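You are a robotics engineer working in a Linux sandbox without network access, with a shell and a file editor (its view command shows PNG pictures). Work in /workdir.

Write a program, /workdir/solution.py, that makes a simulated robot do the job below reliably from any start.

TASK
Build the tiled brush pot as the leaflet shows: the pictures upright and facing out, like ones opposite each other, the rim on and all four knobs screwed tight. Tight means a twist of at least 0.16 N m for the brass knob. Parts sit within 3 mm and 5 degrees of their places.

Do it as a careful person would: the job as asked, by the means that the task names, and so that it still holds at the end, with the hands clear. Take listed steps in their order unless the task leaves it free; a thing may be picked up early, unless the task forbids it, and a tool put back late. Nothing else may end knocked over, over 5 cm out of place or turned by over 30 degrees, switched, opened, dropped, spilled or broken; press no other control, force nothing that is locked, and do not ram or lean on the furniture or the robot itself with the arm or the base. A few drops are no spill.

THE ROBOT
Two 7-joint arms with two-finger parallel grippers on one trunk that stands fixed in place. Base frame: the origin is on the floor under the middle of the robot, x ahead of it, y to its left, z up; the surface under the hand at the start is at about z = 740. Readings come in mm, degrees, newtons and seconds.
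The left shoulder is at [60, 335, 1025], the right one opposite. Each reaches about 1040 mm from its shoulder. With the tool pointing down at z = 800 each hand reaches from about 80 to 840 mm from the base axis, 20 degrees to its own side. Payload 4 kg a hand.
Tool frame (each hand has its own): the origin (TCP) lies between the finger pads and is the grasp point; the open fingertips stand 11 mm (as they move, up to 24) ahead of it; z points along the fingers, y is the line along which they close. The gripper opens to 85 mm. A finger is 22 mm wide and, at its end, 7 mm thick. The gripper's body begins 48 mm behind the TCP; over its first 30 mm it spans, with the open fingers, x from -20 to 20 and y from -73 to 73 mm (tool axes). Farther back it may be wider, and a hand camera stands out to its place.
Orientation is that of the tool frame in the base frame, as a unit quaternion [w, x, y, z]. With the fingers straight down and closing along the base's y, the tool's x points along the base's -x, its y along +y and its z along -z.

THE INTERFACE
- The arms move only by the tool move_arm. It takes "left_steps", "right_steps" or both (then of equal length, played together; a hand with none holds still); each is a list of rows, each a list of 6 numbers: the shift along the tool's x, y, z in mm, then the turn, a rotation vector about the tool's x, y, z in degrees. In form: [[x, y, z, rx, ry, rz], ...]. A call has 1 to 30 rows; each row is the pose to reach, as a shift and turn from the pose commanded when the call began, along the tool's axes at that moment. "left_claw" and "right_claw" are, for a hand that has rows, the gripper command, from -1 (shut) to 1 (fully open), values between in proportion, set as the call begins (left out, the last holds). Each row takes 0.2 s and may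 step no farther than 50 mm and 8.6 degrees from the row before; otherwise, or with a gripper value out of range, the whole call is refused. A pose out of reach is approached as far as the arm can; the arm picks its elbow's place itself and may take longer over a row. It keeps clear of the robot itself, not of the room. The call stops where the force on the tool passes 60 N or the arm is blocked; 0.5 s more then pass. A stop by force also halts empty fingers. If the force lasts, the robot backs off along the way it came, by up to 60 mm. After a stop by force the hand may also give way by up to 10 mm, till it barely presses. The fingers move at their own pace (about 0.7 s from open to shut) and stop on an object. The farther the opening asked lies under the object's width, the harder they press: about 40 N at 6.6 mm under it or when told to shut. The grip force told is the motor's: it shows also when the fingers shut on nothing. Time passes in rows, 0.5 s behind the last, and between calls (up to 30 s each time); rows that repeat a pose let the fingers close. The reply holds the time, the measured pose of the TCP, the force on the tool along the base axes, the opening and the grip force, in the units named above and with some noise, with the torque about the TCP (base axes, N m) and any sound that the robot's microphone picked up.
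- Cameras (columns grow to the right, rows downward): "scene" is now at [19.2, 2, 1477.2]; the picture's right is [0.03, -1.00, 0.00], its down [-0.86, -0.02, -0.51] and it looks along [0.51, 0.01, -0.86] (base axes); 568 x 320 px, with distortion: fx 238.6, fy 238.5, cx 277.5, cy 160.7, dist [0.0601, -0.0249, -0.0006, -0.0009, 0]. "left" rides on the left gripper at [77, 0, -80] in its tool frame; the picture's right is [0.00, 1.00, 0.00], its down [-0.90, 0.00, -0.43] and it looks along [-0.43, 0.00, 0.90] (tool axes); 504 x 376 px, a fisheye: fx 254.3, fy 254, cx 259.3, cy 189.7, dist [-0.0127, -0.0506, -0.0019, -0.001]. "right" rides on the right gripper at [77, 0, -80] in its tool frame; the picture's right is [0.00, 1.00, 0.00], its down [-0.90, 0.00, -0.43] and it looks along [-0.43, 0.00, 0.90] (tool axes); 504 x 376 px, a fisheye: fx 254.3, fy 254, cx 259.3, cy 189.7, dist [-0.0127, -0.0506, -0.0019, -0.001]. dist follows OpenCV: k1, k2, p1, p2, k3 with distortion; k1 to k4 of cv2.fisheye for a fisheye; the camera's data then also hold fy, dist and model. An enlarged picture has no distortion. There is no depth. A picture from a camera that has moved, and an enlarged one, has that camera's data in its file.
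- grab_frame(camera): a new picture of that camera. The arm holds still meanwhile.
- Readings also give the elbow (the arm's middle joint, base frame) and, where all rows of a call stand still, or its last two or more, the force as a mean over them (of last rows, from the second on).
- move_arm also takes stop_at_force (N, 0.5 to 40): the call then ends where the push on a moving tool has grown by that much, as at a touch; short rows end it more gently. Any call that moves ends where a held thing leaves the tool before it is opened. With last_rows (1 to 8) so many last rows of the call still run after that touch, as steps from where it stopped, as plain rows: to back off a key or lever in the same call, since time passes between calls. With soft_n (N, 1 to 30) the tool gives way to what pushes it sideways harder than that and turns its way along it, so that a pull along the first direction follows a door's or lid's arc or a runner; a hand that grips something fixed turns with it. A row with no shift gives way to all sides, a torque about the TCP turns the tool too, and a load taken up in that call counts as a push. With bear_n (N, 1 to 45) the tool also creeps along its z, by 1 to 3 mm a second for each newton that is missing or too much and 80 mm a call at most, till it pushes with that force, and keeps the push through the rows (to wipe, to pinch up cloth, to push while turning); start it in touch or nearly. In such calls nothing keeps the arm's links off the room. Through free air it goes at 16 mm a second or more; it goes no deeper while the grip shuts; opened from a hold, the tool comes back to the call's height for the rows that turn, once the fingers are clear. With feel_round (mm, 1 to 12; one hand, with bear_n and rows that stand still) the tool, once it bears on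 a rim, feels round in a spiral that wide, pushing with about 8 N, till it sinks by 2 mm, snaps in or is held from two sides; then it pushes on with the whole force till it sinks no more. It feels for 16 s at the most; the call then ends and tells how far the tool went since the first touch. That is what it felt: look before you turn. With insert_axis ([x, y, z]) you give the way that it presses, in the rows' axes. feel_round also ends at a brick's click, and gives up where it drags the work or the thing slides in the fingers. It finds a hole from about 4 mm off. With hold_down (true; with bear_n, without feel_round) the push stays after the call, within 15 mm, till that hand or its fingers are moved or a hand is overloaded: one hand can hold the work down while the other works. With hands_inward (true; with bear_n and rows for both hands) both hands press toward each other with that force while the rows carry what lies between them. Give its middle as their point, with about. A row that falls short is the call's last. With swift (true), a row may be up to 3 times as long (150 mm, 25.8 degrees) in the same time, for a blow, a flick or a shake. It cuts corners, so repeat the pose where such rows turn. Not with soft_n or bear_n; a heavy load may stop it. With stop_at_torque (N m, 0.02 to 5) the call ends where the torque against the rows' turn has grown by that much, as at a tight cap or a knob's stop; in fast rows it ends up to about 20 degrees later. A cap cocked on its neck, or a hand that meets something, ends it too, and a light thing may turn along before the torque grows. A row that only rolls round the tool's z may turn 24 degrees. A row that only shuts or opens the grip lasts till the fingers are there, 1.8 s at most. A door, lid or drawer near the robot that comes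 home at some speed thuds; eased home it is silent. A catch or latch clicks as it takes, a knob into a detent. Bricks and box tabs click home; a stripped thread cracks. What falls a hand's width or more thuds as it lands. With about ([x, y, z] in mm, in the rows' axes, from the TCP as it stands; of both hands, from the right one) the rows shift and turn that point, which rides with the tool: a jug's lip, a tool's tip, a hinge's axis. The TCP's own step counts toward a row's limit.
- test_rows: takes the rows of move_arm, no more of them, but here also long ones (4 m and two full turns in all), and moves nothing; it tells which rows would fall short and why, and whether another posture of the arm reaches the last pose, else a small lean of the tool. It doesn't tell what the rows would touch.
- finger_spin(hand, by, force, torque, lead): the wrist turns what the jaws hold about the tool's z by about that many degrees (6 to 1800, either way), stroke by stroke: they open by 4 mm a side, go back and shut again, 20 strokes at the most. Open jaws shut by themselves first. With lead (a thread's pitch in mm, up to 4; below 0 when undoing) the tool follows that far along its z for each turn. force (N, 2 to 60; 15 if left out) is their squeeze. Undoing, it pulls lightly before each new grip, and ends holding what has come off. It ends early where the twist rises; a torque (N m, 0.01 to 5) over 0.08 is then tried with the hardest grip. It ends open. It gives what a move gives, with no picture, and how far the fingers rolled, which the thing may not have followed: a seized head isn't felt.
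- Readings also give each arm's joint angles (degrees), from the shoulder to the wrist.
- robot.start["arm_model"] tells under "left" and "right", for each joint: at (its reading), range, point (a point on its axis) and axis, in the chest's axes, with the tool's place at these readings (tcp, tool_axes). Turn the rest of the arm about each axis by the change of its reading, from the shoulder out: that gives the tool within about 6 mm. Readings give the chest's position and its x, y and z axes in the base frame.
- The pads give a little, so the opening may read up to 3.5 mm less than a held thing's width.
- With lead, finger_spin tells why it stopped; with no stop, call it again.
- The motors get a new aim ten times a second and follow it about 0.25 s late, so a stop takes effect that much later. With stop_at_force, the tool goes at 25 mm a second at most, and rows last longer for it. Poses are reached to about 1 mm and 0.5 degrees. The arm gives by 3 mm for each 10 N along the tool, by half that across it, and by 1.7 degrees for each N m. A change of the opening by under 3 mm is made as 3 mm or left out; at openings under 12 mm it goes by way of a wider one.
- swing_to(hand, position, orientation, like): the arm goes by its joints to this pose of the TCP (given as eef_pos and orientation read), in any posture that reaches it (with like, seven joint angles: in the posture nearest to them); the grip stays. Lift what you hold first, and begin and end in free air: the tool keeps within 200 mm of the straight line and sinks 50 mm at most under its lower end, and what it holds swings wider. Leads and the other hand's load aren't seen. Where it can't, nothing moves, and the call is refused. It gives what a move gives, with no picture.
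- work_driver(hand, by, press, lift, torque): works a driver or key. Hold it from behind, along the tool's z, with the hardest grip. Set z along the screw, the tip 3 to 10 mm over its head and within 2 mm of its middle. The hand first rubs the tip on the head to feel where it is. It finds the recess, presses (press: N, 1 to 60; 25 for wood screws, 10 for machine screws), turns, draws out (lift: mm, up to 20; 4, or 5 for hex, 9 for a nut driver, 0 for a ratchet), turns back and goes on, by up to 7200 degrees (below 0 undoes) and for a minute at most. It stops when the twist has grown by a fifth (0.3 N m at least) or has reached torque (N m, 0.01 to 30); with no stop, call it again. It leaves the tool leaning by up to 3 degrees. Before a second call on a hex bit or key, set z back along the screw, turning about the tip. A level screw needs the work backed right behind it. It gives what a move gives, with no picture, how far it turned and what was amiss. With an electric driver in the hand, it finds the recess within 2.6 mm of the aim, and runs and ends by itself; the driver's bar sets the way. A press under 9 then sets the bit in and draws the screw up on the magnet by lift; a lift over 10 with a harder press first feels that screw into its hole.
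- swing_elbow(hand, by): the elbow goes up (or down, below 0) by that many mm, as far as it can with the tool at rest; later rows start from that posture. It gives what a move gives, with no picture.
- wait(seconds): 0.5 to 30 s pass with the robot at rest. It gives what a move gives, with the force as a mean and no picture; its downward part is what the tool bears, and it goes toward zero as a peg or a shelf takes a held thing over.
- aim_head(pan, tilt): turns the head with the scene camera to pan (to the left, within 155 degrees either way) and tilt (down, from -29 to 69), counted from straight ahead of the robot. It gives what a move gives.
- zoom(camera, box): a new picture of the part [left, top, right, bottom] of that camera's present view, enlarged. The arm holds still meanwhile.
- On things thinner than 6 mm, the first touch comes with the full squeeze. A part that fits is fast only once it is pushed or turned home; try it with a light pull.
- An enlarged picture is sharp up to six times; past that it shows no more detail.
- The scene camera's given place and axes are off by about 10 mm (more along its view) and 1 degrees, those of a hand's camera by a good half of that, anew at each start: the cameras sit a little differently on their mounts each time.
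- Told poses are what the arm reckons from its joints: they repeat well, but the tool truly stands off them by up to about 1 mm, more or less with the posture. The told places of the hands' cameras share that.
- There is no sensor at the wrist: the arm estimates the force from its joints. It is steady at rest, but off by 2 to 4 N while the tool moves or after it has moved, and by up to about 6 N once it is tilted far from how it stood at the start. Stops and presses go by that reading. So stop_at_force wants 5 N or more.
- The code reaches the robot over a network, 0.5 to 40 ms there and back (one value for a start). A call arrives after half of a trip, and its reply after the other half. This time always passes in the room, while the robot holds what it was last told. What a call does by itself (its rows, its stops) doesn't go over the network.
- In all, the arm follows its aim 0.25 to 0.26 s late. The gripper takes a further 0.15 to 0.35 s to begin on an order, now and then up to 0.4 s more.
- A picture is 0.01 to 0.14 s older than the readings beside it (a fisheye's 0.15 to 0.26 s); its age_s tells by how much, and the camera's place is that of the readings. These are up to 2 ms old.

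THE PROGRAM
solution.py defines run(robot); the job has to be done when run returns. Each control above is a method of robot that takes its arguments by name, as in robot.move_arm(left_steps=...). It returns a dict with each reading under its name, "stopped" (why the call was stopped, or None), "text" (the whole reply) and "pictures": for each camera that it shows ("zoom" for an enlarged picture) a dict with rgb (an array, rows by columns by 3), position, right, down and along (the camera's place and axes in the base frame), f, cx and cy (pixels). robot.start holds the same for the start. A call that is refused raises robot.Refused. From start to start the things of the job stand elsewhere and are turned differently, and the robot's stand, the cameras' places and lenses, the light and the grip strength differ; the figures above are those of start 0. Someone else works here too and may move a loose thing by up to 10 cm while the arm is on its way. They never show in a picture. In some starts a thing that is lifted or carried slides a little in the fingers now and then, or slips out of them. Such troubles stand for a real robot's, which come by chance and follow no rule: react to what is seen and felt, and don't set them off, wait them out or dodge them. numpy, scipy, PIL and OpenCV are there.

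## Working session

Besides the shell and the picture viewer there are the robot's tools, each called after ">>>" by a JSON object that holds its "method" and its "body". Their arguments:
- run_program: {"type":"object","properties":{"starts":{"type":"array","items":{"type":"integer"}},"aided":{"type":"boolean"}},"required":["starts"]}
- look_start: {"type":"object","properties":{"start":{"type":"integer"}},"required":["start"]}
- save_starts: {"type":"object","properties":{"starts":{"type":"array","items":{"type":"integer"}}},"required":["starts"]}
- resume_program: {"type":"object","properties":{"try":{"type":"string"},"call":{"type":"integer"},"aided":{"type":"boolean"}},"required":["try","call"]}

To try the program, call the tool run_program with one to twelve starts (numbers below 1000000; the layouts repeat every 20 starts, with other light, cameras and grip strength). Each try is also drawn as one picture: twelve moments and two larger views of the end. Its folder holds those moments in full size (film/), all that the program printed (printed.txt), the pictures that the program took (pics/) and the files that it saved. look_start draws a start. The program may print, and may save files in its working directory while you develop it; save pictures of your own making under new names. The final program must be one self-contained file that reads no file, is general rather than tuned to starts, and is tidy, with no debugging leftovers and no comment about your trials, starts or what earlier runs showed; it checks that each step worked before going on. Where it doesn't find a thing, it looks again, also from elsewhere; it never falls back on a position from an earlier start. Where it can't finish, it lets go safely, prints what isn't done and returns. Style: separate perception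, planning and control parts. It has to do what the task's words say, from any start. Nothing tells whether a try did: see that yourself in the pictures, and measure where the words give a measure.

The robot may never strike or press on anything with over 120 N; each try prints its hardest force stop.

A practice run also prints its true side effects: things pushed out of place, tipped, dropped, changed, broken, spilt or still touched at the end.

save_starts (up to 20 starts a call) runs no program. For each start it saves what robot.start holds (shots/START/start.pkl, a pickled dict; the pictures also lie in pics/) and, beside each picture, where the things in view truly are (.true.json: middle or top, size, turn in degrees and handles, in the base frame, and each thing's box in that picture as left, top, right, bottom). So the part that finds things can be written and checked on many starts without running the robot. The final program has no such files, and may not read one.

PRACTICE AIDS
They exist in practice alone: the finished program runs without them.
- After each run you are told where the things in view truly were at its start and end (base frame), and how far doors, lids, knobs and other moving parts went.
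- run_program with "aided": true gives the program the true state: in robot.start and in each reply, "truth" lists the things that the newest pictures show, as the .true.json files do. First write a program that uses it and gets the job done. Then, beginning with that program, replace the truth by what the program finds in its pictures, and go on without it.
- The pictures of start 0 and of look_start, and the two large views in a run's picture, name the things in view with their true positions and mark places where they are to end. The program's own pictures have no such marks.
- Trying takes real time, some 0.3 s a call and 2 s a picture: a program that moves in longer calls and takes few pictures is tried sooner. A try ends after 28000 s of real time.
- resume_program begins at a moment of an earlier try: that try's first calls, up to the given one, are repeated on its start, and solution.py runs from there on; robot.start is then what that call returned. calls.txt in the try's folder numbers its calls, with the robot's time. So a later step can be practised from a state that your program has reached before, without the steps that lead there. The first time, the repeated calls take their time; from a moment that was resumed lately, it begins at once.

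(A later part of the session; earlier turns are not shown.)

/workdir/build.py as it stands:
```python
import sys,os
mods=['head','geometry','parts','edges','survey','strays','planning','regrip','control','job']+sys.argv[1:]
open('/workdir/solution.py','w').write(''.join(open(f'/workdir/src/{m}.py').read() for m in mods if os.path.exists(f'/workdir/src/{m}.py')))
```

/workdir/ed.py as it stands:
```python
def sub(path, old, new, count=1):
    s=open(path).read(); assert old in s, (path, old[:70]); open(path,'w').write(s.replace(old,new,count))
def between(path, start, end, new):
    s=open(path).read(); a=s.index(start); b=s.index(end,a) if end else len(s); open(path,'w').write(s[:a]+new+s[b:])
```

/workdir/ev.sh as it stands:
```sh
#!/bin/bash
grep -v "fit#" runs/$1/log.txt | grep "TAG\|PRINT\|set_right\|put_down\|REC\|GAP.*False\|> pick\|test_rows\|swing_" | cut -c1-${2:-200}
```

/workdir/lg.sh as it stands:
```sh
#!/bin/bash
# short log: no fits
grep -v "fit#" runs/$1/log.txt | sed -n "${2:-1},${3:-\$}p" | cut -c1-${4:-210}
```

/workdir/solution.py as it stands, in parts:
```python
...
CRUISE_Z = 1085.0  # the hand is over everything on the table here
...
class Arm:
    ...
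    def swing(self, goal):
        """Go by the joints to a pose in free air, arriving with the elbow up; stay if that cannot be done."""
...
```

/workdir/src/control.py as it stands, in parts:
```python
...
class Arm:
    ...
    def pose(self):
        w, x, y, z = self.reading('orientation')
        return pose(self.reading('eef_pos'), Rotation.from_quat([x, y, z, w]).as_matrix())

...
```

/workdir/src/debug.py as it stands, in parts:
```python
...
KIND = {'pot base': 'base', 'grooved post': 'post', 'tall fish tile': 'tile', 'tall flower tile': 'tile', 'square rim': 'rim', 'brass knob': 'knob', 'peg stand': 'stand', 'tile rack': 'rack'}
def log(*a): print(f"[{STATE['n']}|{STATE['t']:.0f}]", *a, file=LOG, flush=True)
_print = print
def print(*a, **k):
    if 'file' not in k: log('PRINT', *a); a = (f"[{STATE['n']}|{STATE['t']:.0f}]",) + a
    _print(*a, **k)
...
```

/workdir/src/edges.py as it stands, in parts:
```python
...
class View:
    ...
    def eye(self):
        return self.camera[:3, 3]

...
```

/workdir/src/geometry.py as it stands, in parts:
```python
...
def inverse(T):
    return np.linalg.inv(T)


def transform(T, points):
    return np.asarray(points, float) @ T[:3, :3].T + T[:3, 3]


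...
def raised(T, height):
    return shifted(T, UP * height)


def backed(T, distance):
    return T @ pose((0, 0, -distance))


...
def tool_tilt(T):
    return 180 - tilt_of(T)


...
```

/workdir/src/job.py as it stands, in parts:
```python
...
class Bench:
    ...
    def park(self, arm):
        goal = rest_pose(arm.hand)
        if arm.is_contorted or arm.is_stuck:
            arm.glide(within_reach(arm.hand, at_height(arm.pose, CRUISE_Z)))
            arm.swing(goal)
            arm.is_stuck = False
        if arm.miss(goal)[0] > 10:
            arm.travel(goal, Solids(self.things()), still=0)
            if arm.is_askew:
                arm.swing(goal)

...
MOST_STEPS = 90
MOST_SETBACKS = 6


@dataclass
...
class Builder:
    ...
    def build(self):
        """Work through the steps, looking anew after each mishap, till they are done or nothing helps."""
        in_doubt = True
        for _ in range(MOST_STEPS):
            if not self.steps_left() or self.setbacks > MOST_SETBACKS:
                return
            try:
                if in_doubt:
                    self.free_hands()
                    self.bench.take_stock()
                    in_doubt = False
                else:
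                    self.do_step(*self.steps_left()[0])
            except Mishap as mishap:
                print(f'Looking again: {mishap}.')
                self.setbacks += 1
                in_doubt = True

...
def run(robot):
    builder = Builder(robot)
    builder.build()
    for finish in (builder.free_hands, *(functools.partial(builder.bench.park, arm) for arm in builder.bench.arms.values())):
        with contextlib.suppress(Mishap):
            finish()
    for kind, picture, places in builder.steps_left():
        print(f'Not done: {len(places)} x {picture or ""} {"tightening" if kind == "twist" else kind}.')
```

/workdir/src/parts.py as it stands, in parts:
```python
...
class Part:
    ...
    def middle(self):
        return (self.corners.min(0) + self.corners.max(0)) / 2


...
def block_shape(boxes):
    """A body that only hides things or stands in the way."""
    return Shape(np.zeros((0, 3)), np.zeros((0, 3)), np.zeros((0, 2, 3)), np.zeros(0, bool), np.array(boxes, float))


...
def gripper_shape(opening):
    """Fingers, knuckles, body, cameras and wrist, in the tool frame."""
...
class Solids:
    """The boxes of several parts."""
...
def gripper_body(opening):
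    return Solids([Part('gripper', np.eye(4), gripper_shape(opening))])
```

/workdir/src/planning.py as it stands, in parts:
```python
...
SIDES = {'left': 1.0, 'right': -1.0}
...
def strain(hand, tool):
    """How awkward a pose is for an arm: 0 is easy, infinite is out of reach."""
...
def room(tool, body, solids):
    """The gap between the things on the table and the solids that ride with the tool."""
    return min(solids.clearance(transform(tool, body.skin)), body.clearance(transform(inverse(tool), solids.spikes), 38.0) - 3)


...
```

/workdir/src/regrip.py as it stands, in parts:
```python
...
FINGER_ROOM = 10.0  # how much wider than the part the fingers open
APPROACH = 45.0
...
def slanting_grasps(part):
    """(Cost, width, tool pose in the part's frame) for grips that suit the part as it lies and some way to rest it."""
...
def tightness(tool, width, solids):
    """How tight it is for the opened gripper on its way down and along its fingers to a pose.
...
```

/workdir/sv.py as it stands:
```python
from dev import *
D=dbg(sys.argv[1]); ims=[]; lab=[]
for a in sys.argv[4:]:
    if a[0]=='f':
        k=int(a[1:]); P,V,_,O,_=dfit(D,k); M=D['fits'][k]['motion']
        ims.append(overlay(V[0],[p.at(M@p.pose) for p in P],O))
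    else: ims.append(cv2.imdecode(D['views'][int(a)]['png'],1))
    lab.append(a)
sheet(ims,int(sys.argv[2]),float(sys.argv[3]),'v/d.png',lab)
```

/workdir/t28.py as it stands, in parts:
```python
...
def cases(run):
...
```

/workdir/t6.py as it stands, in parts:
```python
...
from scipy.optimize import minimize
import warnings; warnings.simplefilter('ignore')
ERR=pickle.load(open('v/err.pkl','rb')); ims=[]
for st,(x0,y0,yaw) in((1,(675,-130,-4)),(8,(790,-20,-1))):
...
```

```bash
cd /workdir && cat t32.py; cat > t38.py <<'E'
from t28 import *
l,part,others=cases('027_start46')[2]
base=[o for o in others if o.kind=='base'][0]
print('tile corners in base frame',transform(inverse(base.pose),part.corners))
print([(o.kind,transform(inverse(base.pose),o.middle).round()) for o in others if np.linalg.norm(o.middle[:2]-base.middle[:2])<100])
S=Solids(others); I=Solids([part]); R=[]
for cost,w,g in slanting_grasps(part):
    pick=part.pose@g; body=gripper_body(min(w+FINGER_ROOM,85)); ready=backed(pick,APPROACH)
    near=min(room(backed(pick,b),body,S) for b in (0,15,30)); far=min(room(raised(ready,u),body,S) for u in (0,35,70,110))
    R.append((near,far,tightness(pick,w,I),w,tool_tilt(pick),g[:3,3],[strain(h,pick) for h in SIDES],pick))
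for r in sorted(R,key=lambda r:-r[0])[:12]:
    w=r[3]; pick=r[-1]
    per=[(k,o.kind,round(room(pick,Solids([Part('g',np.eye(4),block_shape([b]))]),Solids([o])),1)) for k,b in enumerate(gripper_shape(w+10).boxes) for o in others if np.linalg.norm(o.middle[:2]-base.middle[:2])<100]
    print(np.round(r[:5],1),r[5],np.round(r[6],1),sorted(per,key=lambda p:p[2])[:3])
E
python t38.py; python sv.py 027_start46 3 0.8 104 105 106
```

```text
from t28 import *
l,part,others=cases('027_start46')[2]
part=turned_about_middle(part,(180,0,0)); W=Solids([part,*others]); R=[]
for cost,w,g in slanting_grasps(part):
    pick=part.pose@g; body=gripper_shape(w+10).skin
    R.append((room(pick,body,W),cost,w,g))
for gap,cost,w,g in sorted(R,key=lambda r:-r[0])[:8]:
    pick=part.pose@g; body=gripper_shape(w+10).skin
    bad=[(o.kind,body[np.argmin([Solids([o]).clearance(transform(pick,b[None])) for b in body])].round()) for o in [part,*others] if room(pick,body,Solids([o]))<gap+.5]
    print(round(gap,1),round(cost,1),w,g[:3,3],round(tool_tilt(pick)),bad,[round(room(backed(pick,b),body,W),1) for b in (15,30,45)])
tile corners in base frame [[  1.91 -32.8  112.63]
 [-25.07 -17.91  19.07]
 [  7.68 -35.89 110.47]
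 [-19.29 -21.01  16.92]
 [ 37.2   32.81 112.9 ]
 [ 10.22  47.7   19.34]
 [ 42.97  29.72 110.74]
 [ 16.    44.6   17.18]]
[('base', array([-0., -0., 69.])), ('post', array([-45.,  45.,  64.])), ('post', array([-45., -45.,  64.])), ('post', array([ 45., -45.,  65.])), ('post', array([45., 45., 64.])), ('tile', array([45.,  0., 66.])), ('tile', array([-45.,   0.,  66.]))]
[-1.  16.   2.2  7.  34.8] [-38.63   0.   -13.07] [inf inf] [(8, 'base', -1.0), (7, 'post', -0.6), (7, 'tile', 5.4)]
[-1.  16.   2.2  7.  34.8] [-38.63   0.   -13.07] [inf inf] [(11, 'base', -1.0), (10, 'post', -0.6), (10, 'tile', 5.4)]
[-1.7 17.4  2.2  7.  47.9] [-40.86   0.    -3.86] [inf inf] [(11, 'base', -1.7), (7, 'post', -0.8), (11, 'post', 5.8)]
[-1.7 19.8  2.2  7.  47.9] [-45.1   0.   -8.1] [inf inf] [(8, 'base', -1.7), (10, 'post', -0.1), (8, 'post', 7.3)]
[-1.7 17.4  2.2  7.  47.9] [-40.86   0.    -3.86] [inf inf] [(8, 'base', -1.7), (10, 'post', -0.8), (8, 'post', 5.8)]
[-1.7 19.8  2.2  7.  47.9] [-45.1   0.   -8.1] [inf inf] [(11, 'base', -1.7), (7, 'post', -0.1), (11, 'post', 7.3)]
[-3.1  8.4  2.2  7.  23.5] [ 31.09   0.   -16.19] [inf inf] [(9, 'tile', -3.1), (10, 'tile', -1.6), (8, 'base', -0.8)]
[-3.1  8.4  2.2  7.  23.5] [ 31.09   0.   -16.19] [ 0. inf] [(6, 'tile', -3.1), (7, 'tile', -1.6), (11, 'base', -0.8)]
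[-3.1 16.9  2.2  7.  18.3] [  0.     0.   -17.26] [inf inf] [(10, 'tile', -3.1), (9, 'tile', -0.6), (11, 'base', 5.5)]
[-3.1 16.9  2.2  7.  18.3] [  0.     0.   -17.26] [ 0. inf] [(7, 'tile', -3.1), (6, 'tile', -0.6), (8, 'base', 5.5)]
[-3.2  0.6  2.2  7.  23.5] [1.62 0.   7.96] [inf  4.] [(11, 'tile', -3.2), (10, 'tile', -3.1), (9, 'tile', -2.5)]
[-3.2  0.6  2.2  7.  23.5] [1.62 0.   7.96] [0. 4.] [(8, 'tile', -3.2), (7, 'tile', -3.1), (6, 'tile', -2.5)]
```

View /workdir/v/d.png

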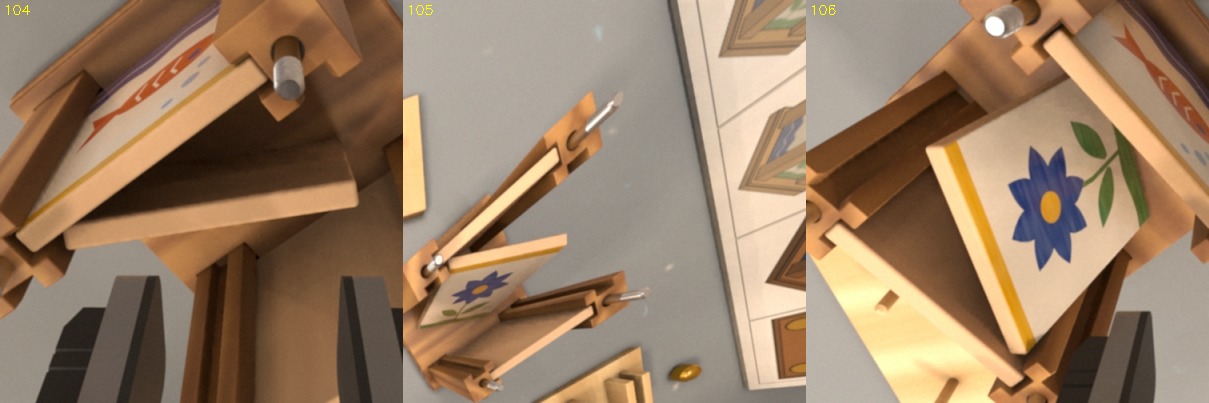

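```bash
cd /workdir && cat > src/head.py <<'E'
"""Builds the tiled brush pot: four posts, two fish tiles, two flower tiles, the rim and four knobs.

Perception matches edge models of the parts with enlarged pictures from the hands' cameras, which are first
calibrated on the pot's base. Planning picks the arm, the grip and the route for each part, and a way to stand
up a part that has fallen. Control moves the arms by sight and touch. The job checks every step, and looks over
the table anew whenever one did not go as planned.
"""
E
python - <<'E'
from ed import *
sub('src/job.py',"""            except Mishap as mishap:
                print(f'Looking again: {mishap}.')""","""            except SETBACKS as mishap:
                print(f'Looking again: {mishap}.')""")
sub('src/job.py',"MOST_SETBACKS = 6\n","MOST_SETBACKS = 6\nSETBACKS = (Mishap, ValueError, cv2.error)  # the last two come of pictures that show too little to reckon with\n")
sub('src/job.py',"with contextlib.suppress(Mishap):\n            finish()","with contextlib.suppress(*SETBACKS):\n            finish()")
sub('src/job.py',"""        print(f'Not done: {len(places)} x {picture or ""} {"tightening" if kind == "twist" else kind}.')""",
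"""        count = min(len(places), 2) if picture else len(places)
        name = f'{picture} tile' if picture else kind
        print(f'Not done: {count} knob(s) not tight.' if kind == 'twist' else f'Not done: {count} {name}(s) not in place.')""")
sub('src/job.py',"""            arm.swing(goal)
            arm.is_stuck = False
""","""            arm.is_stuck = False
            if arm.pose[2, 3] > CRUISE_Z - 80:
                arm.swing(goal)
""")
sub('src/debug.py',"def log(*a):","import warnings\ndef log(*a):")
sub('src/debug.py',"    if 'file' not in k: log('PRINT', *a);","    if 'file' not in k and sys.exc_info()[0] and not issubclass(sys.exc_info()[0], Mishap): log(traceback.format_exc())\n    if 'file' not in k: log('PRINT', *a);")
E
python build.py debug && python -c "import solution" && python -m pyflakes solution.py 2>/dev/null | head
```

```text
(no output)
```

>>> {"method": "run_program", "body": {"starts": [60,61,62,63,64,65], "aided": true}}

```text
start 60: the program ran to its end; ended at 1809 s after 788 calls; force stops 0; side effects: none; picture: runs/029_start60/film.png
truly, at the start (base frame, mm): pot base middle [454.0, 30.0, 809.0], turned 167.0 degrees; grooved post middle [389.0, 162.0, 804.0], turned -84.0 degrees; tall fish tile middle [431.0, -215.0, 802.0], turned -90.0 degrees; grooved post middle [451.0, 168.0, 804.0], turned 6.0 degrees; tall flower tile middle [493.0, -215.0, 802.0], turned -90.0 degrees; grooved post middle [512.0, 175.0, 804.0], turned -84.0 degrees; tall fish tile middle [555.0, -215.0, 802.0], turned -90.0 degrees; grooved post middle [574.0, 181.0, 804.0], turned -174.0 degrees; tall flower tile middle [617.0, -215.0, 802.0], turned -90.0 degrees; square rim middle [511.0, 336.0, 746.0], turned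 -172.0 degrees; brass knob middle [580.0, 49.0, 749.0], turned -54.0 degrees; brass knob middle [334.0, -307.0, 749.0], turned -30.0 degrees; brass knob middle [493.0, -431.0, 749.0], turned -72.0 degrees; brass knob middle [482.0, -301.0, 749.0], turned 106.0 degrees; peg stand middle [482.0, 172.0, 757.0], turned -84.0 degrees; tile rack middle [524.0, -215.0, 759.0], turned -90.0 degrees
truly, at the end (base frame, mm): pot base middle [450.0, 39.0, 809.0], turned 166.0 degrees; grooved post middle [418.0, 94.0, 804.0], turned -104.0 degrees; tall fish tile middle [462.0, 83.0, 807.0], turned 166.0 degrees; grooved post middle [396.0, 7.0, 804.0], turned -14.0 degrees; tall flower tile middle [407.0, 51.0, 807.0], turned -105.0 degrees; grooved post middle [505.0, 73.0, 804.0], turned 166.0 degrees; tall fish tile middle [439.0, -4.0, 807.0], turned -14.0 degrees; grooved post middle [483.0, -15.0, 804.0], turned 77.0 degrees; tall flower tile middle [495.0, 29.0, 807.0], turned 76.0 degrees; square rim middle [450.0, 40.0, 863.0], turned 166.0 degrees; brass knob middle [484.0, -15.0, 878.0], turned -74.0 degrees; brass knob middle [505.0, 73.0, 878.0], turned 19.0 degrees; brass knob middle [396.0, 6.0, 878.0], turned -48.0 degrees; brass knob middle [417.0, 94.0, 878.0], turned 145.0 degrees; unfired yellow dish middle [384.0, 590.0, 750.0], turned -83.0 degrees; unfired yellow dish middle [471.0, 590.0, 750.0], turned -95.0 degrees
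end t 1809.2 calls 788 pictures 113 cpu 37 MB 259

start 61: the program ran to its end; ended at 1859 s after 841 calls; force stops 0; side effects: none; picture: runs/029_start61/film.png
truly, at the start (base frame, mm): pot base middle [530.0, -121.0, 809.0], turned 20.0 degrees; grooved post middle [329.0, 22.0, 804.0], turned -75.0 degrees; tall fish tile middle [377.0, -300.0, 802.0], turned -102.0 degrees; grooved post middle [389.0, 37.0, 804.0], turned 15.0 degrees; tall flower tile middle [438.0, -313.0, 802.0], turned -102.0 degrees; grooved post middle [449.0, 53.0, 804.0], turned -75.0 degrees; tall fish tile middle [499.0, -326.0, 802.0], turned -102.0 degrees; grooved post middle [509.0, 68.0, 804.0], turned -165.0 degrees; tall flower tile middle [559.0, -339.0, 802.0], turned -102.0 degrees; square rim middle [535.0, 301.0, 746.0], turned -101.0 degrees; brass knob middle [425.0, -436.0, 749.0], turned 41.0 degrees; brass knob middle [530.0, -540.0, 749.0], turned -64.0 degrees; brass knob middle [341.0, -166.0, 749.0], turned -36.0 degrees; brass knob middle [698.0, -419.0, 749.0], turned 7.0 degrees; tile rack middle [468.0, -319.0, 759.0], turned -102.0 degrees; peg stand middle [419.0, 45.0, 757.0], turned -75.0 degrees
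truly, at the end (base frame, mm): pot base middle [531.0, -118.0, 809.0], turned 22.0 degrees; grooved post middle [557.0, -60.0, 804.0], turned -158.0 degrees; tall fish tile middle [573.0, -102.0, 807.0], turned 111.0 degrees; grooved post middle [506.0, -176.0, 804.0], turned 22.0 degrees; tall flower tile middle [516.0, -77.0, 807.0], turned -159.0 degrees; grooved post middle [473.0, -93.0, 804.0], turned -69.0 degrees; tall fish tile middle [490.0, -134.0, 807.0], turned -69.0 degrees; grooved post middle [590.0, -143.0, 804.0], turned 110.0 degrees; tall flower tile middle [548.0, -160.0, 807.0], turned 22.0 degrees; square rim middle [532.0, -119.0, 863.0], turned -158.0 degrees; brass knob middle [557.0, -60.0, 878.0], turned 76.0 degrees; brass knob middle [506.0, -177.0, 878.0], turned -40.0 degrees; brass knob middle [473.0, -93.0, 878.0], turned -66.0 degrees; brass knob middle [590.0, -143.0, 878.0], turned 30.0 degrees; unfired teal cup middle [419.0, 580.0, 762.0], turned -95.0 degrees; unfired yellow dish middle [421.0, 490.0, 750.0], turned -95.0 degrees
end t 1858.7 calls 841 pictures 116 cpu 38 MB 260

start 62: the program ran to its end; ended at 1893 s after 889 calls; force stops 0; side effects: none; picture: runs/029_start62/film.png
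truly, at the start (base frame, mm): pot base middle [408.0, 59.0, 809.0], turned -124.0 degrees; grooved post middle [354.0, 230.0, 804.0], turned -94.0 degrees; tall fish tile middle [368.0, -253.0, 802.0], turned -81.0 degrees; grooved post middle [416.0, 226.0, 804.0], turned -4.0 degrees; tall flower tile middle [429.0, -243.0, 802.0], turned -81.0 degrees; grooved post middle [478.0, 222.0, 804.0], turned -94.0 degrees; tall fish tile middle [490.0, -233.0, 802.0], turned -81.0 degrees; grooved post middle [540.0, 218.0, 804.0], turned 176.0 degrees; tall flower tile middle [551.0, -223.0, 802.0], turned -81.0 degrees; square rim middle [662.0, 330.0, 746.0], turned -84.0 degrees; brass knob middle [652.0, -292.0, 749.0], turned -81.0 degrees; brass knob middle [525.0, -77.0, 749.0], turned 78.0 degrees; brass knob middle [651.0, -176.0, 749.0], turned -120.0 degrees; brass knob middle [563.0, -336.0, 749.0], turned 65.0 degrees; tile rack middle [459.0, -238.0, 759.0], turned -81.0 degrees; peg stand middle [447.0, 224.0, 757.0], turned -94.0 degrees
truly, at the end (base frame, mm): pot base middle [408.0, 60.0, 809.0], turned -122.0 degrees; grooved post middle [421.0, -2.0, 804.0], turned 58.0 degrees; tall fish tile middle [432.0, 98.0, 807.0], turned 148.0 degrees; grooved post middle [346.0, 46.0, 804.0], turned -34.0 degrees; tall flower tile middle [371.0, 84.0, 807.0], turned -122.0 degrees; grooved post middle [394.0, 122.0, 804.0], turned -122.0 degrees; tall fish tile middle [383.0, 22.0, 807.0], turned -32.0 degrees; grooved post middle [470.0, 74.0, 804.0], turned 148.0 degrees; tall flower tile middle [446.0, 36.0, 807.0], turned 57.0 degrees; square rim middle [408.0, 59.0, 863.0], turned -122.0 degrees; brass knob middle [422.0, -2.0, 878.0], turned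 -68.0 degrees; brass knob middle [470.0, 74.0, 878.0], turned 61.0 degrees; brass knob middle [393.0, 122.0, 878.0], turned -93.0 degrees; brass knob middle [346.0, 46.0, 878.0], turned 117.0 degrees; unfired yellow dish middle [421.0, 590.0, 750.0], turned -95.0 degrees; unfired yellow dish middle [334.0, 590.0, 750.0], turned -83.0 degrees
[97|159] Looking again: the post slipped out of the fingers.
[481|867] Looking again: the knob slipped out of the fingers.
end t 1892.5 calls 889 pictures 133 cpu 53 MB 262

start 63: the program ran to its end; ended at 1834 s after 808 calls; force stops 0; side effects: none; picture: runs/029_start63/film.png
truly, at the start (base frame, mm): pot base middle [454.0, 84.0, 809.0], turned -89.0 degrees; grooved post middle [447.0, 227.0, 804.0], turned -94.0 degrees; tall fish tile middle [487.0, -241.0, 802.0], turned -86.0 degrees; grooved post middle [509.0, 222.0, 804.0], turned -4.0 degrees; tall flower tile middle [548.0, -236.0, 802.0], turned -86.0 degrees; grooved post middle [571.0, 218.0, 804.0], turned -94.0 degrees; tall fish tile middle [610.0, -231.0, 802.0], turned -86.0 degrees; grooved post middle [633.0, 213.0, 804.0], turned 176.0 degrees; tall flower tile middle [672.0, -226.0, 802.0], turned -86.0 degrees; square rim middle [663.0, 32.0, 746.0], turned 169.0 degrees; brass knob middle [790.0, -244.0, 749.0], turned -178.0 degrees; brass knob middle [421.0, -14.0, 749.0], turned -52.0 degrees; brass knob middle [706.0, -332.0, 749.0], turned -102.0 degrees; brass knob middle [578.0, -104.0, 749.0], turned 175.0 degrees; peg stand middle [540.0, 220.0, 757.0], turned -94.0 degrees; tile rack middle [579.0, -234.0, 759.0], turned -86.0 degrees
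truly, at the end (base frame, mm): pot base middle [457.0, 84.0, 809.0], turned -91.0 degrees; grooved post middle [412.0, 130.0, 804.0], turned -92.0 degrees; tall fish tile middle [501.0, 84.0, 807.0], turned 89.0 degrees; grooved post middle [411.0, 40.0, 804.0], turned -1.0 degrees; tall flower tile middle [458.0, 129.0, 807.0], turned 179.0 degrees; grooved post middle [503.0, 128.0, 804.0], turned 179.0 degrees; tall fish tile middle [412.0, 86.0, 807.0], turned -91.0 degrees; grooved post middle [501.0, 39.0, 804.0], turned 88.0 degrees; tall flower tile middle [456.0, 40.0, 807.0], turned -1.0 degrees; square rim middle [457.0, 85.0, 863.0], turned 179.0 degrees; brass knob middle [412.0, 130.0, 878.0], turned 178.0 degrees; brass knob middle [501.0, 39.0, 878.0], turned -28.0 degrees; brass knob middle [411.0, 40.0, 878.0], turned -50.0 degrees; brass knob middle [502.0, 129.0, 878.0], turned 179.0 degrees; unfired yellow dish middle [434.0, 590.0, 750.0], turned -83.0 degrees; unfired yellow dish middle [521.0, 590.0, 750.0], turned -95.0 degrees
end t 1834.2 calls 808 pictures 115 cpu 36 MB 234

start 64: the program ran to its end; ended at 1917 s after 846 calls; force stops 0; side effects: none; picture: runs/029_start64/film.png
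truly, at the start (base frame, mm): pot base middle [596.0, -17.0, 809.0], turned 25.0 degrees; grooved post middle [411.0, 151.0, 804.0], turned -87.0 degrees; tall fish tile middle [483.0, -269.0, 802.0], turned -102.0 degrees; grooved post middle [473.0, 154.0, 804.0], turned 3.0 degrees; tall flower tile middle [544.0, -282.0, 802.0], turned -102.0 degrees; grooved post middle [535.0, 157.0, 804.0], turned -87.0 degrees; tall fish tile middle [605.0, -294.0, 802.0], turned -102.0 degrees; grooved post middle [597.0, 160.0, 804.0], turned -177.0 degrees; tall flower tile middle [665.0, -307.0, 802.0], turned -102.0 degrees; square rim middle [633.0, 305.0, 746.0], turned -45.0 degrees; brass knob middle [634.0, -165.0, 749.0], turned 100.0 degrees; brass knob middle [392.0, -415.0, 749.0], turned 88.0 degrees; brass knob middle [467.0, -94.0, 749.0], turned 163.0 degrees; brass knob middle [747.0, -349.0, 749.0], turned 53.0 degrees; peg stand middle [504.0, 156.0, 757.0], turned -87.0 degrees; tile rack middle [574.0, -288.0, 759.0], turned -102.0 degrees
truly, at the end (base frame, mm): pot base middle [592.0, -14.0, 809.0], turned 23.0 degrees; grooved post middle [651.0, -38.0, 804.0], turned 113.0 degrees; tall fish tile middle [633.0, 4.0, 807.0], turned 112.0 degrees; grooved post middle [567.0, -73.0, 804.0], turned 24.0 degrees; tall flower tile middle [575.0, 27.0, 807.0], turned -157.0 degrees; grooved post middle [533.0, 10.0, 804.0], turned -68.0 degrees; tall fish tile middle [550.0, -31.0, 807.0], turned -68.0 degrees; grooved post middle [616.0, 45.0, 804.0], turned -157.0 degrees; tall flower tile middle [609.0, -54.0, 807.0], turned 23.0 degrees; square rim middle [591.0, -15.0, 863.0], turned -67.0 degrees; brass knob middle [567.0, -73.0, 878.0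], turned 111.0 degrees; brass knob middle [533.0, 10.0, 878.0], turned 111.0 degrees; brass knob middle [650.0, -38.0, 878.0], turned 175.0 degrees; brass knob middle [616.0, 45.0, 878.0], turned 43.0 degrees; unfired yellow dish middle [434.0, 540.0, 750.0], turned -83.0 degrees; unfired teal cup middle [519.0, 630.0, 762.0], turned -95.0 degrees
end t 1917.0 calls 846 pictures 121 cpu 36 MB 254

start 65: the program ran to its end; ended at 1870 s after 847 calls; force stops 0; side effects: none; picture: runs/029_start65/film.png
truly, at the start (base frame, mm): pot base middle [468.0, -141.0, 809.0], turned -176.0 degrees; grooved post middle [382.0, 62.0, 804.0], turned -111.0 degrees; tall fish tile middle [426.0, -306.0, 802.0], turned -89.0 degrees; grooved post middle [441.0, 41.0, 804.0], turned -21.0 degrees; tall flower tile middle [488.0, -305.0, 802.0], turned -89.0 degrees; grooved post middle [499.0, 19.0, 804.0], turned -111.0 degrees; tall fish tile middle [550.0, -304.0, 802.0], turned -89.0 degrees; grooved post middle [557.0, -3.0, 804.0], turned 159.0 degrees; tall flower tile middle [612.0, -303.0, 802.0], turned -89.0 degrees; square rim middle [432.0, 276.0, 746.0], turned -37.0 degrees; brass knob middle [551.0, -480.0, 749.0], turned 73.0 degrees; brass knob middle [578.0, -431.0, 749.0], turned -154.0 degrees; brass knob middle [447.0, -509.0, 749.0], turned 159.0 degrees; brass knob middle [667.0, -458.0, 749.0], turned 129.0 degrees; tile rack middle [519.0, -305.0, 759.0], turned -89.0 degrees; peg stand middle [470.0, 30.0, 757.0], turned -111.0 degrees
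truly, at the end (base frame, mm): pot base middle [463.0, -135.0, 809.0], turned -179.0 degrees; grooved post middle [508.0, -90.0, 804.0], turned -179.0 degrees; tall fish tile middle [508.0, -135.0, 807.0], turned 90.0 degrees; grooved post middle [419.0, -180.0, 804.0], turned 1.0 degrees; tall flower tile middle [464.0, -91.0, 807.0], turned -179.0 degrees; grooved post middle [418.0, -91.0, 804.0], turned -90.0 degrees; tall fish tile middle [418.0, -135.0, 807.0], turned -89.0 degrees; grooved post middle [509.0, -180.0, 804.0], turned 90.0 degrees; tall flower tile middle [463.0, -180.0, 807.0], turned 0.0 degrees; square rim middle [463.0, -134.0, 863.0], turned -89.0 degrees; brass knob middle [509.0, -180.0, 878.0], turned 97.0 degrees; brass knob middle [508.0, -90.0, 878.0], turned -117.0 degrees; brass knob middle [418.0, -91.0, 878.0], turned -142.0 degrees; brass knob middle [419.0, -181.0, 878.0], turned 146.0 degrees; unfired teal cup middle [469.0, 580.0, 762.0], turned -95.0 degrees; unfired yellow dish middle [384.0, 490.0, 750.0], turned -83.0 degrees
[458|838] Looking again: the knob is not where it was.
end t 1870.3 calls 847 pictures 131 cpu 53 MB 350
```

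```bash
cd /workdir && ls runs/029_start62 runs/029_start62/film && ./ev.sh 029_start62 190 | grep -v "> pick" ; ./ev.sh 029_start65 190 | grep -v "> pick"; grep -h "GAP" runs/029_*/log.txt | awk '{print $3,$4,$6}' | sort | uniq -c
```

```text
runs/029_start62:
calls.txt
dbg.pkl
film
film.png
log.txt
pics
printed.txt
solution.py

runs/029_start62/film:
00_0s.png
01_49s.png
02_102s.png
03_168s.png
04_271s.png
05_417s.png
06_639s.png
07_820s.png
08_1011s.png
09_1257s.png
10_1550s.png
11_1893s.png
[97|159] PRINT Looking again: the post slipped out of the fingers.
[481|867] PRINT Looking again: the knob slipped out of the fingers.
[493|891]       swing_ r 0 {} [ 420.2 -539.8 1085.2] F [ 0.7  0.6 -0.2] w 38.1 g 0.0 j [-35  15  -7  81   1  83 138] Mz 0.06  
[511|930] REC knob None [ 650.4 -292.1  749.1] tilt 0 [100, 101, 102] | truth ('brass knob', [650.0, -292.0, 749.0], 0, -77.0)
[201|308] REC tile fish [ 513.9 -134.8  806.4] tilt 0 [51, 52, 53] | truth ('tall fish tile', [514.0, -136.0, 807.0], 0, 95.0)
[226|339] GAP tile False 104.5 1
[458|838] PRINT Looking again: the knob is not where it was.
[484|886] REC knob None [ 612.  -478.6  749. ] tilt 1 [98, 99, 100] | truth ('brass knob', [613.0, -479.0, 749.0], 0, -147.0)
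     24 knob True 1
     24 post True 1
      6 rim True 1
      1 tile False 1
     23 tile True 1
      1 tile True 5
```

View /workdir/runs/029_start62/film.png

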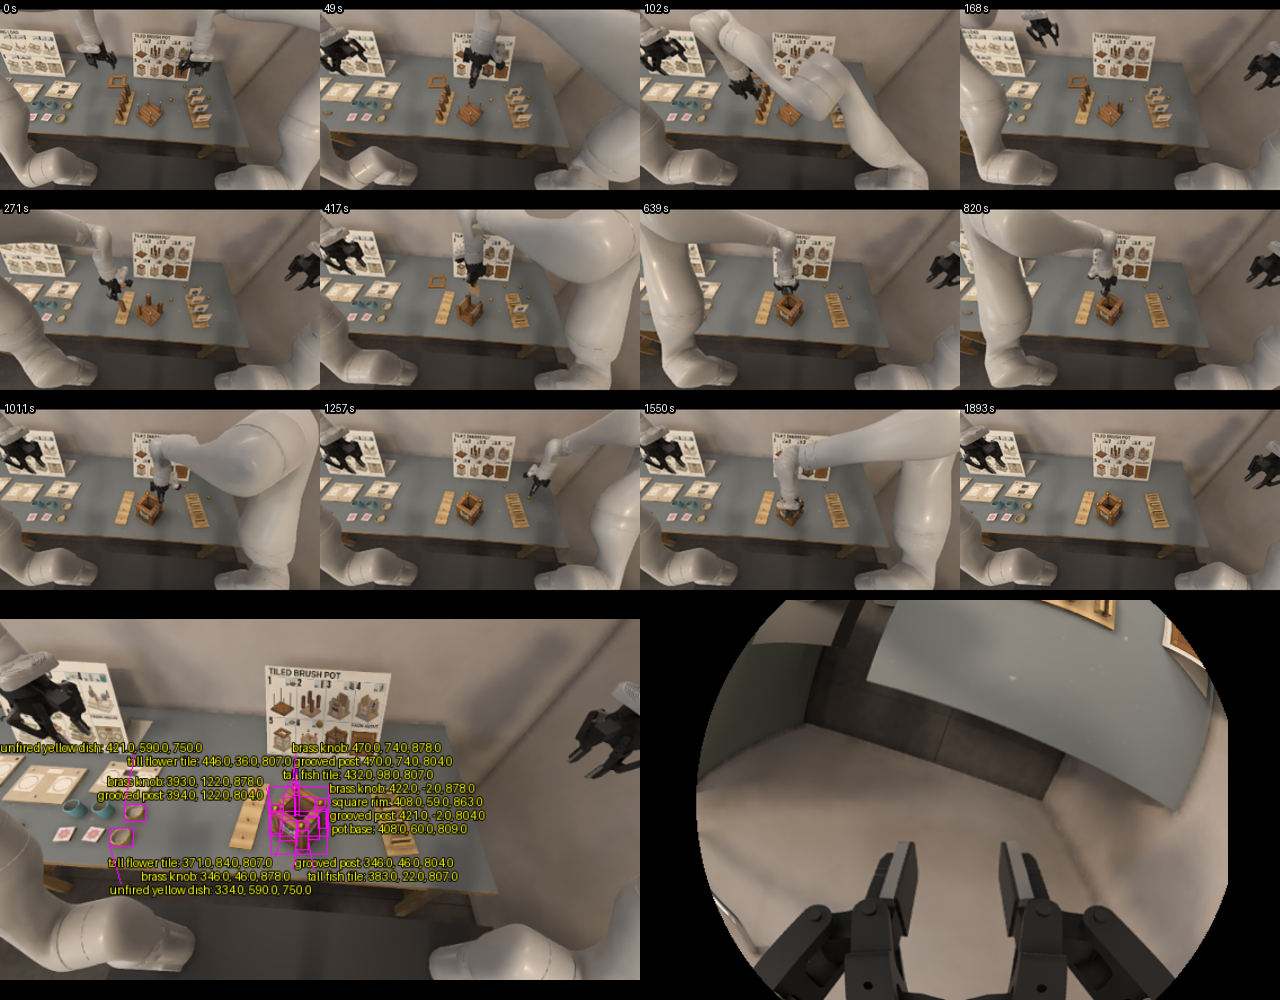

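```bash
cd /workdir && for r in runs/029_*; do echo $r; grep -B1 -A1 "bear_n" $r/log.txt | grep move_a | sed -E 's/.*F (\[[^]]*\]) w ([0-9.]+) g ([0-9.]+) j \[(.*)\] Mz ([-0-9.]+).*\| knob .* y([-0-9]+) t.*base(.*)/w\2 Mz \5 y\6 b\7/' | paste - - - ; done; ./lg.sh 029_start65 | sed -n '/^\[186|/,/^\[240|/p' | cut -c1-220
```

```text
runs/029_start60
w20.8 Mz 0.03 y153 b[170.0]	w20.8 Mz 0.13 y148 b[170.0]	w20.8 Mz 0.11 y148 b[170.0]
w20.8 Mz 0.06 y-42 b[169.0]	w21.6 Mz 0.13 y-45 b[169.0]	w21.6 Mz 0.11 y-45 b[169.0]
w20.8 Mz 0.03 y26 b[171.0]	w21.1 Mz 0.14 y19 b[166.0]	w21.1 Mz 0.16 y19 b[166.0]
w20.3 Mz 0.1 y-73 b[166.0]	w21.6 Mz 0.23 y-74 b[166.0]	w21.6 Mz 0.2 y-74 b[166.0]
runs/029_start61
w20.7 Mz -0.14 y32 b[23.0]	w21.5 Mz -0.13 y31 b[23.0]	w21.5 Mz -0.18 y31 b[23.0]
w20.7 Mz -0.28 y-38 b[24.0]	w21.1 Mz -0.07 y-38 b[24.0]	w21.1 Mz -0.11 y-38 b[24.0]
w20.7 Mz -0.23 y81 b[24.0]	w21.1 Mz 0.0 y77 b[23.0]	w21.1 Mz -0.03 y77 b[23.0]
w20.7 Mz -0.2 y-66 b[22.0]	w21.5 Mz -0.04 y-66 b[22.0]	w21.5 Mz -0.05 y-66 b[22.0]
runs/029_start62
w20.7 Mz -0.19 y65 b[-121.0]	w21.3 Mz -0.28 y62 b[-121.0]	w21.3 Mz -0.28 y61 b[-121.0]
w20.7 Mz 0.26 y-67 b[-122.0]	w21.6 Mz 0.38 y-67 b[-122.0]	w21.6 Mz 0.38 y-68 b[-122.0]
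w20.7 Mz 0.13 y118 b[-122.0]	w21.3 Mz 0.43 y118 b[-122.0]	w21.3 Mz 0.38 y118 b[-122.0]
w20.7 Mz 0.09 y-93 b[-122.0]	w21.3 Mz 0.29 y-93 b[-122.0]	w21.3 Mz 0.25 y-93 b[-122.0]
runs/029_start63
w20.9 Mz 0.07 y-179 b[-89.0]	w21.7 Mz 0.4 y-180 b[-89.0]	w21.7 Mz 0.37 y-180 b[-89.0]
w20.9 Mz 0.3 y-48 b[-89.0]	w21.7 Mz 0.32 y-49 b[-89.0]	w21.7 Mz 0.3 y-49 b[-89.0]
w20.9 Mz 0.25 y-176 b[-90.0]	w21.3 Mz 0.29 y178 b[-90.0]	w21.3 Mz 0.26 y178 b[-90.0]
w20.9 Mz 0.26 y-25 b[-91.0]	w21.7 Mz 0.28 y-28 b[-91.0]	w21.7 Mz 0.25 y-28 b[-91.0]
runs/029_start64
w20.8 Mz 0.06 y-173 b[26.0]	w20.8 Mz 0.1 y177 b[26.0]	w20.8 Mz -0.01 y177 b[26.0]
w20.8 Mz -0.03 y49 b[24.0]	w21.6 Mz 0.21 y45 b[24.0]	w21.6 Mz 0.1 y45 b[24.0]
w20.8 Mz -0.14 y116 b[24.0]	w21.2 Mz 0.23 y112 b[24.0]	w21.2 Mz 0.15 y112 b[24.0]
w20.8 Mz 0.06 y111 b[23.0]	w20.8 Mz 0.42 y111 b[23.0]	w20.8 Mz 0.33 y111 b[23.0]
runs/029_start65
w20.8 Mz 0.05 y-139 b[-177.0]	w21.6 Mz 0.25 y-140 b[-177.0]	w21.6 Mz 0.25 y-140 b[-177.0]
w20.8 Mz 0.0 y-114 b[-177.0]	w21.6 Mz 0.36 y-115 b[-177.0]	w21.6 Mz 0.33 y-115 b[-177.0]
w20.8 Mz -0.07 y99 b[-177.0]	w21.2 Mz 0.19 y98 b[-177.0]	w21.2 Mz 0.16 y98 b[-177.0]
w20.8 Mz 0.01 y147 b[-179.0]	w21.2 Mz 0.05 y146 b[-179.0]	w21.2 Mz 0.05 y146 b[-179.0]
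[186|284]       move_a r 4 {} [ 513.4 -124.4  949.9] F [ 0.3 -3.2 -0.6] w 6.8 g 28.0 j [44 33 26 82 -7 69 76] Mz 0.11  | tile [  0.6  -3.6 -43.9] z852 y95 t8 base[-176.0]
[187|286]       move_a r 7 {} [ 513.2 -133.7  946.4] F [ 0.7 -1.8 -2. ] w 6.8 g 27.0 j [ 38  30  24  86 -13  65  82] Mz 0.08  | tile [ -0.2   1.7 -43.4] z853 y95 t1 base[-174.0]
[188|287]       move_a r 5 {'stop_at_force': 6.0} [ 514. -136.  939.] F [ 0.1 -0.2 -1.6] w 6.8 g 28.0 j [ 37  31  23  87 -13  64  83] Mz 0.07  | tile [  0.   2. -44.] z846 y95 t0 base[-174.0]
[189|291]       move_a r 17 {'stop_at_force': 6.0} [ 514.2 -136.8  860. ] F [ 0.  -0.7 -0.6] w 6.8 g 28.0 j [ 35  36  20  93 -15  52  85] Mz 0.1  | tile [ -0.2   1.8 -44. ] z766 y95 t1 base[-174.0]
[190|294]       move_a r 10 {'stop_at_force': 6.0} [ 514.1 -137.5  850.9] F [-0.2  0.   1.3] w 6.8 g 28.0 j [ 36  37  21  93 -16  51  86] Mz 0.08 STOP | tile [ -0.1   1.5 -43.9] z757 y95 t0 base[-174.0]
[191|295]       move_a r 6 {'stop_at_force': 6.0} [ 514.3 -137.8  850.7] F [ 0.2 -1.5  0.2] w 6.8 g 28.0 j [ 36  37  21  93 -16  51  86] Mz 0.09 STOP | tile [ -0.3   1.8 -43.7] z757 y95 t0 base[-174.0]
[191|295] GAP tile True 0.5 1
[192|296]       move_a r 1 {'right_claw': -0.2941176470588235} [ 514.2 -137.8  850.7] F [-0.1 -1.5  0.1] w 30.0 g 0.0 j [ 36  37  21  94 -16  50  85] Mz 0.1  | tile [ -0.2   1.8 -43.7] z757 y95 t0 base[-174.0]
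[193|298]       move_a r 6 {} [ 514.7 -137.6  904.7] F [ 0.7 -1.1  0.1] w 30.0 g 0.0 j [ 37  33  22  90 -13  58  83] Mz -0.06  
[194|298] > examine tile fish [ 513.3 -135.6  806.2] tilt 0
[195|299]       move_a r 1 {} [ 514.8 -137.3  939.5] F [ 0.9  0.4 -0.7] w 30.0 g 0.0 j [ 37  30  22  87 -12  63  82] Mz -0.12  
[196|301]       move_a r 8 {} [ 370.4 -163.9  939.5] F [ 0.  -1.5 -1.3] w 30.0 g 0.0 j [ 54  14  32 113  -9  55  42] Mz -0.06  
[198|306]       move_a r 20 {} [558.3   3.  940.2] F [ 0.4 -0.2 -0.3] w 30.0 g 0.0 j [ 56  51  54  60 -39  84 -70] Mz -0.04  
[200|308]       move_a r 8 {} [ 512.4 -168.5  940.5] F [ 1.1 -0.7  0.8] w 30.0 g 0.0 j [ 55  39  62  90 -35  72 -63] Mz -0.14  
[201|308] REC tile fish [ 513.9 -134.8  806.4] tilt 0 [51, 52, 53] | truth ('tall fish tile', [514.0, -136.0, 807.0], 0, 95.0)
[201|308] < examine True
[201|308] < mount 
[201|308] < do_step 
[201|308] > do_step ('tile', 'fish', [3])
[201|308] > pick ('right', 'tile', array([ 550.6, -303. ,  752.3]), 3, 'tilt', 0)
[202|313]       move_a r 24 {} [ 550.7 -302.7  940.6] F [-0.1 -0.4 -0.2] w 30.0 g 0.0 j [ 15  30  18  87 -10  63  96] Mz -0.09  
[203|315]       move_a r 5 {} [ 549.8 -303.2  897.5] F [0.3 0.1 1.1] w 30.0 g 0.0 j [ 15  32  19  91 -12  57  98] Mz 0.19  
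[205|316]       move_a r 1 {} [ 549.4 -303.   883.7] F [ 0.9 -1.7  0.7] w 30.0 g 0.0 j [ 15  34  19  92 -12  55  98] Mz -0.05  
[206|318]       move_a r 9 {'stop_at_force': 8.0} [ 550.1 -303.5  844. ] F [ 0.  -1.5 -0.8] w 30.0 g 0.0 j [ 14  37  17  94 -13  49  99] Mz 0.0  | tile [ -0.1  -0.5 -42. ] z752 y-89 t0 base[-174.0]
[207|319]       move_a r 1 {'right_claw': -1.0} [ 550.1 -303.5  844.2] F [-0.1 -1.4 -0.6] w 6.8 g 28.0 j [ 14  37  17  94 -13  49  99] Mz 0.0  | tile [ -0.1  -0.5 -42.2] z752 y-89 t0 base[-174.0]
[208|321]       move_a r 7 {} [ 549.4 -303.   884.3] F [ 0.6 -1.4 -2.6] w 6.8 g 27.0 j [ 14  34  17  92 -11  55  98] Mz -0.11  | tile [  0.6   0.  -42.3] z792 y-89 t0 base[-174.0]
[209|321] < pick True
[209|321] > mount 
[210|322]       move_a r 1 {} [ 549.1 -303.2  914.3] F [ 0.2 -0.5 -0.5] w 6.8 g 28.0 j [ 15  32  19  89 -11  60  98] Mz -0.16  | tile [ -0.1  -0.8 -42.3] z822 y-89 t0 base[-174.0]
[211|323]       move_a r 1 {} [ 541.8 -286.3  914.5] F [-0.1  0.3 -0.7] w 6.8 g 28.0 j [ 17  31  18  91 -10  59  98] Mz 0.07  | tile [  0.2  -0.7 -42.5] z822 y-85 t1 base[-174.0]
[212|324]       move_a r 4 {} [ 542.  -286.6 1017.6] F [ 0.9 -0.7 -2.3] w 6.8 g 28.0 j [17 25 18 79 -7 75 96] Mz -0.1  | tile [  0.   -1.4 -42.6] z925 y-85 t0 base[-174.0]
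[213|326]       move_a r 6 {} [ 423.4 -142.3 1016.1] F [ 0.2 -0.3 -1.5] w 6.8 g 27.0 j [39 15 15 94 -3 71 70] Mz -0.04  | tile [ -0.4  -1.7 -42.1] z923 y-85 t1 base[-174.0]
[214|327]       move_a r 3 {} [ 424.6 -142.4 1001.6] F [-0.1 -0.9 -0.4] w 6.8 g 28.0 j [38 16 14 96 -3 68 71] Mz 0.13  | tile [ -0.6  -1.6 -42.6] z909 y-85 t0 base[-174.0]
[217|328]       move_a r 1 {} [ 424.9 -140.   986.7] F [ 0.  -0.5 -1.1] w 6.8 g 27.0 j [38 18 14 96 -3 67 72] Mz 0.11  | tile [ -0.9  -2.  -42.7] z894 y-84 t1 base[-174.0]
[218|330]       move_a r 4 {} [ 426.1 -148.9  960.8] F [ 0.5 -1.1 -1.3] w 6.8 g 28.0 j [ 31  17  13 102 -11  59  81] Mz 0.13  | tile [ -1.1   3.9 -42.8] z865 y-84 t6 base[-174.0]
[219|330]       move_a r 1 {} [ 427.1 -149.1  959.8] F [ 0.7 -1.2 -0.4] w 6.8 g 28.0 j [ 31  18  13 102 -11  59  81] Mz 0.12  | tile [ -1.1   3.1 -41.8] z864 y-84 t6 base[-174.0]
[220|331]       move_a r 1 {} [ 426.2 -148.8  960.8] F [ 0.7 -0.6 -0.7] w 6.8 g 28.0 j [ 31  17  13 102 -11  59  81] Mz 0.1  | tile [ -0.2   2.8 -42.8] z865 y-84 t6 base[-174.0]
[220|331]    homed [-0.2  0.3  0.4] ang [ 0. -0.  0.]
[221|333]       move_a r 5 {'stop_at_force': 6.0} [ 426.  -149.4  952.7] F [ 0.2 -1.2 -1.5] w 6.8 g 28.0 j [ 31  18  12 103 -11  58  82] Mz 0.13  | tile [ -1.    3.4 -42.7] z857 y-84 t6 base[-174.0]
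[222|334]       move_a r 4 {} [ 427.  -153.6  952.8] F [ 0.7 -0.6 -1.2] w 6.8 g 28.0 j [ 31  18  13 103 -11  58  82] Mz -0.01  | tile [ -1.    3.6 -42.8] z857 y-84 t6 base[-174.0]
[223|336]       move_a r 8 {} [ 426.  -142.3  949. ] F [ 0.6 -1.  -1.1] w 6.8 g 28.0 j [ 38  20  13 100  -3  60  72] Mz 0.13  | tile [  0.   -1.7 -43. ] z856 y-84 t2 base[-174.0]
[224|338]       move_a r 5 {'stop_at_force': 6.0} [ 426.5 -142.   947.9] F [ 0.3 -0.6 -1.6] w 6.8 g 28.0 j [ 38  20  13 100  -3  60  72] Mz 0.06 STOP | tile [ -0.5  -2.  -41.9] z855 y-84 t2 base[-174.0]
[226|339]       move_a r 3 {} [ 426.1 -142.7  958. ] F [-0.4 -0.2 -2.1] w 6.8 g 28.0 j [ 37  19  13 100  -4  61  72] Mz -0.01  | tile [ -0.1  -1.3 -42. ] z865 y-84 t1 base[-174.0]
[226|339] GAP tile False 104.5 1
[227|340]       move_a r 4 {} [ 425.2 -139.4  986.6] F [-0.4 -1.6 -2.5] w 6.8 g 28.0 j [38 18 13 96 -3 67 71] Mz -0.13  | tile [ -0.2  -2.6 -42.6] z894 y-84 t2 base[-174.0]
[228|341]       move_a r 1 {} [ 424.8 -139.4 1007.5] F [-0.2 -1.3 -1. ] w 6.8 g 27.0 j [38 17 13 93 -2 70 70] Mz -0.16  | tile [ -0.8  -1.6 -42.5] z914 y-84 t2 base[-174.0]
[229|342]       move_a r 3 {} [ 425.4 -139.1 1007.3] F [ 0.3 -1.8 -2. ] w 6.8 g 28.0 j [38 16 13 94 -3 70 71] Mz -0.1  | tile [ -0.4  -1.9 -42.3] z914 y-84 t1 base[-174.0]
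[232|344]       move_a r 1 {} [ 425.2 -138.9  987.2] F [ 0.8 -1.3 -0.9] w 6.8 g 28.0 j [37 17 13 96 -3 66 71] Mz -0.05  | tile [ -0.2  -2.1 -42.2] z894 y-84 t1 base[-174.0]
[233|345]       move_a r 4 {} [ 427.4 -149.2  962. ] F [ 0.5 -1.1 -0.8] w 6.8 g 27.0 j [ 30  18  11 101 -10  60  81] Mz 0.18  | tile [ -1.4   3.2 -42. ] z866 y-84 t6 base[-174.0]
[234|346]       move_a r 1 {} [ 426.2 -148.9  961.8] F [ 1.1 -0.7 -1.1] w 6.8 g 27.0 j [ 31  17  11 102 -10  59  81] Mz 0.12  | tile [ -0.2   3.9 -42.8] z866 y-84 t6 base[-174.0]
[234|346]    homed [0.1 0.3 0.1] ang [ 0.1 -0.4  0.2]
[235|347]       move_a r 5 {'stop_at_force': 6.0} [ 427.3 -148.7  954.1] F [-0.4 -0.2 -0.8] w 6.8 g 28.0 j [ 30  18  11 102 -11  58  81] Mz 0.13  | tile [ -1.3   3.7 -42.1] z859 y-85 t6 base[-174.0]
[236|348]       move_a r 4 {} [ 426.5 -154.1  953.4] F [ 0.4 -0.9 -1. ] w 6.8 g 28.0 j [ 30  18  11 103 -10  58  81] Mz 0.05  | tile [ -0.5   3.1 -42.4] z858 y-84 t5 base[-174.0]
[237|350]       move_a r 8 {} [ 426.5 -142.3  950.7] F [-1.1 -1.  -1.9] w 6.8 g 28.0 j [ 36  20  12 100  -3  60  72] Mz 0.03  | tile [ -0.5  -1.7 -42.7] z858 y-84 t1 base[-174.0]
[238|352]       move_a r 6 {'stop_at_force': 6.0} [ 426.1 -141.6  942. ] F [ 0.7  0.1 -1.4] w 6.8 g 28.0 j [ 36  20  12 101  -4  59  72] Mz 0.15  | tile [ -0.1  -1.4 -43. ] z849 y-84 t1 base[-174.0]
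[239|356]       move_a r 17 {'stop_at_force': 6.0} [ 425.5 -140.1  864.4] F [-0.6 -3.5 -0.1] w 6.8 g 28.0 j [ 37  27  12 107  -6  46  74] Mz 0.02  | tile [ -0.5  -1.9 -42.4] z771 y-85 t1 base[-175.0]
[240|359]       move_a r 11 {'stop_at_force': 6.0} [ 425.  -139.1  849.7] F [-0.9 -3.8  1.1] w 6.8 g 28.0 j [ 36  29  12 108  -7  43  74] Mz 0.08 STOP | tile [  0.   -1.9 -42.7] z757 y-85 t1 base[-176.0]
```

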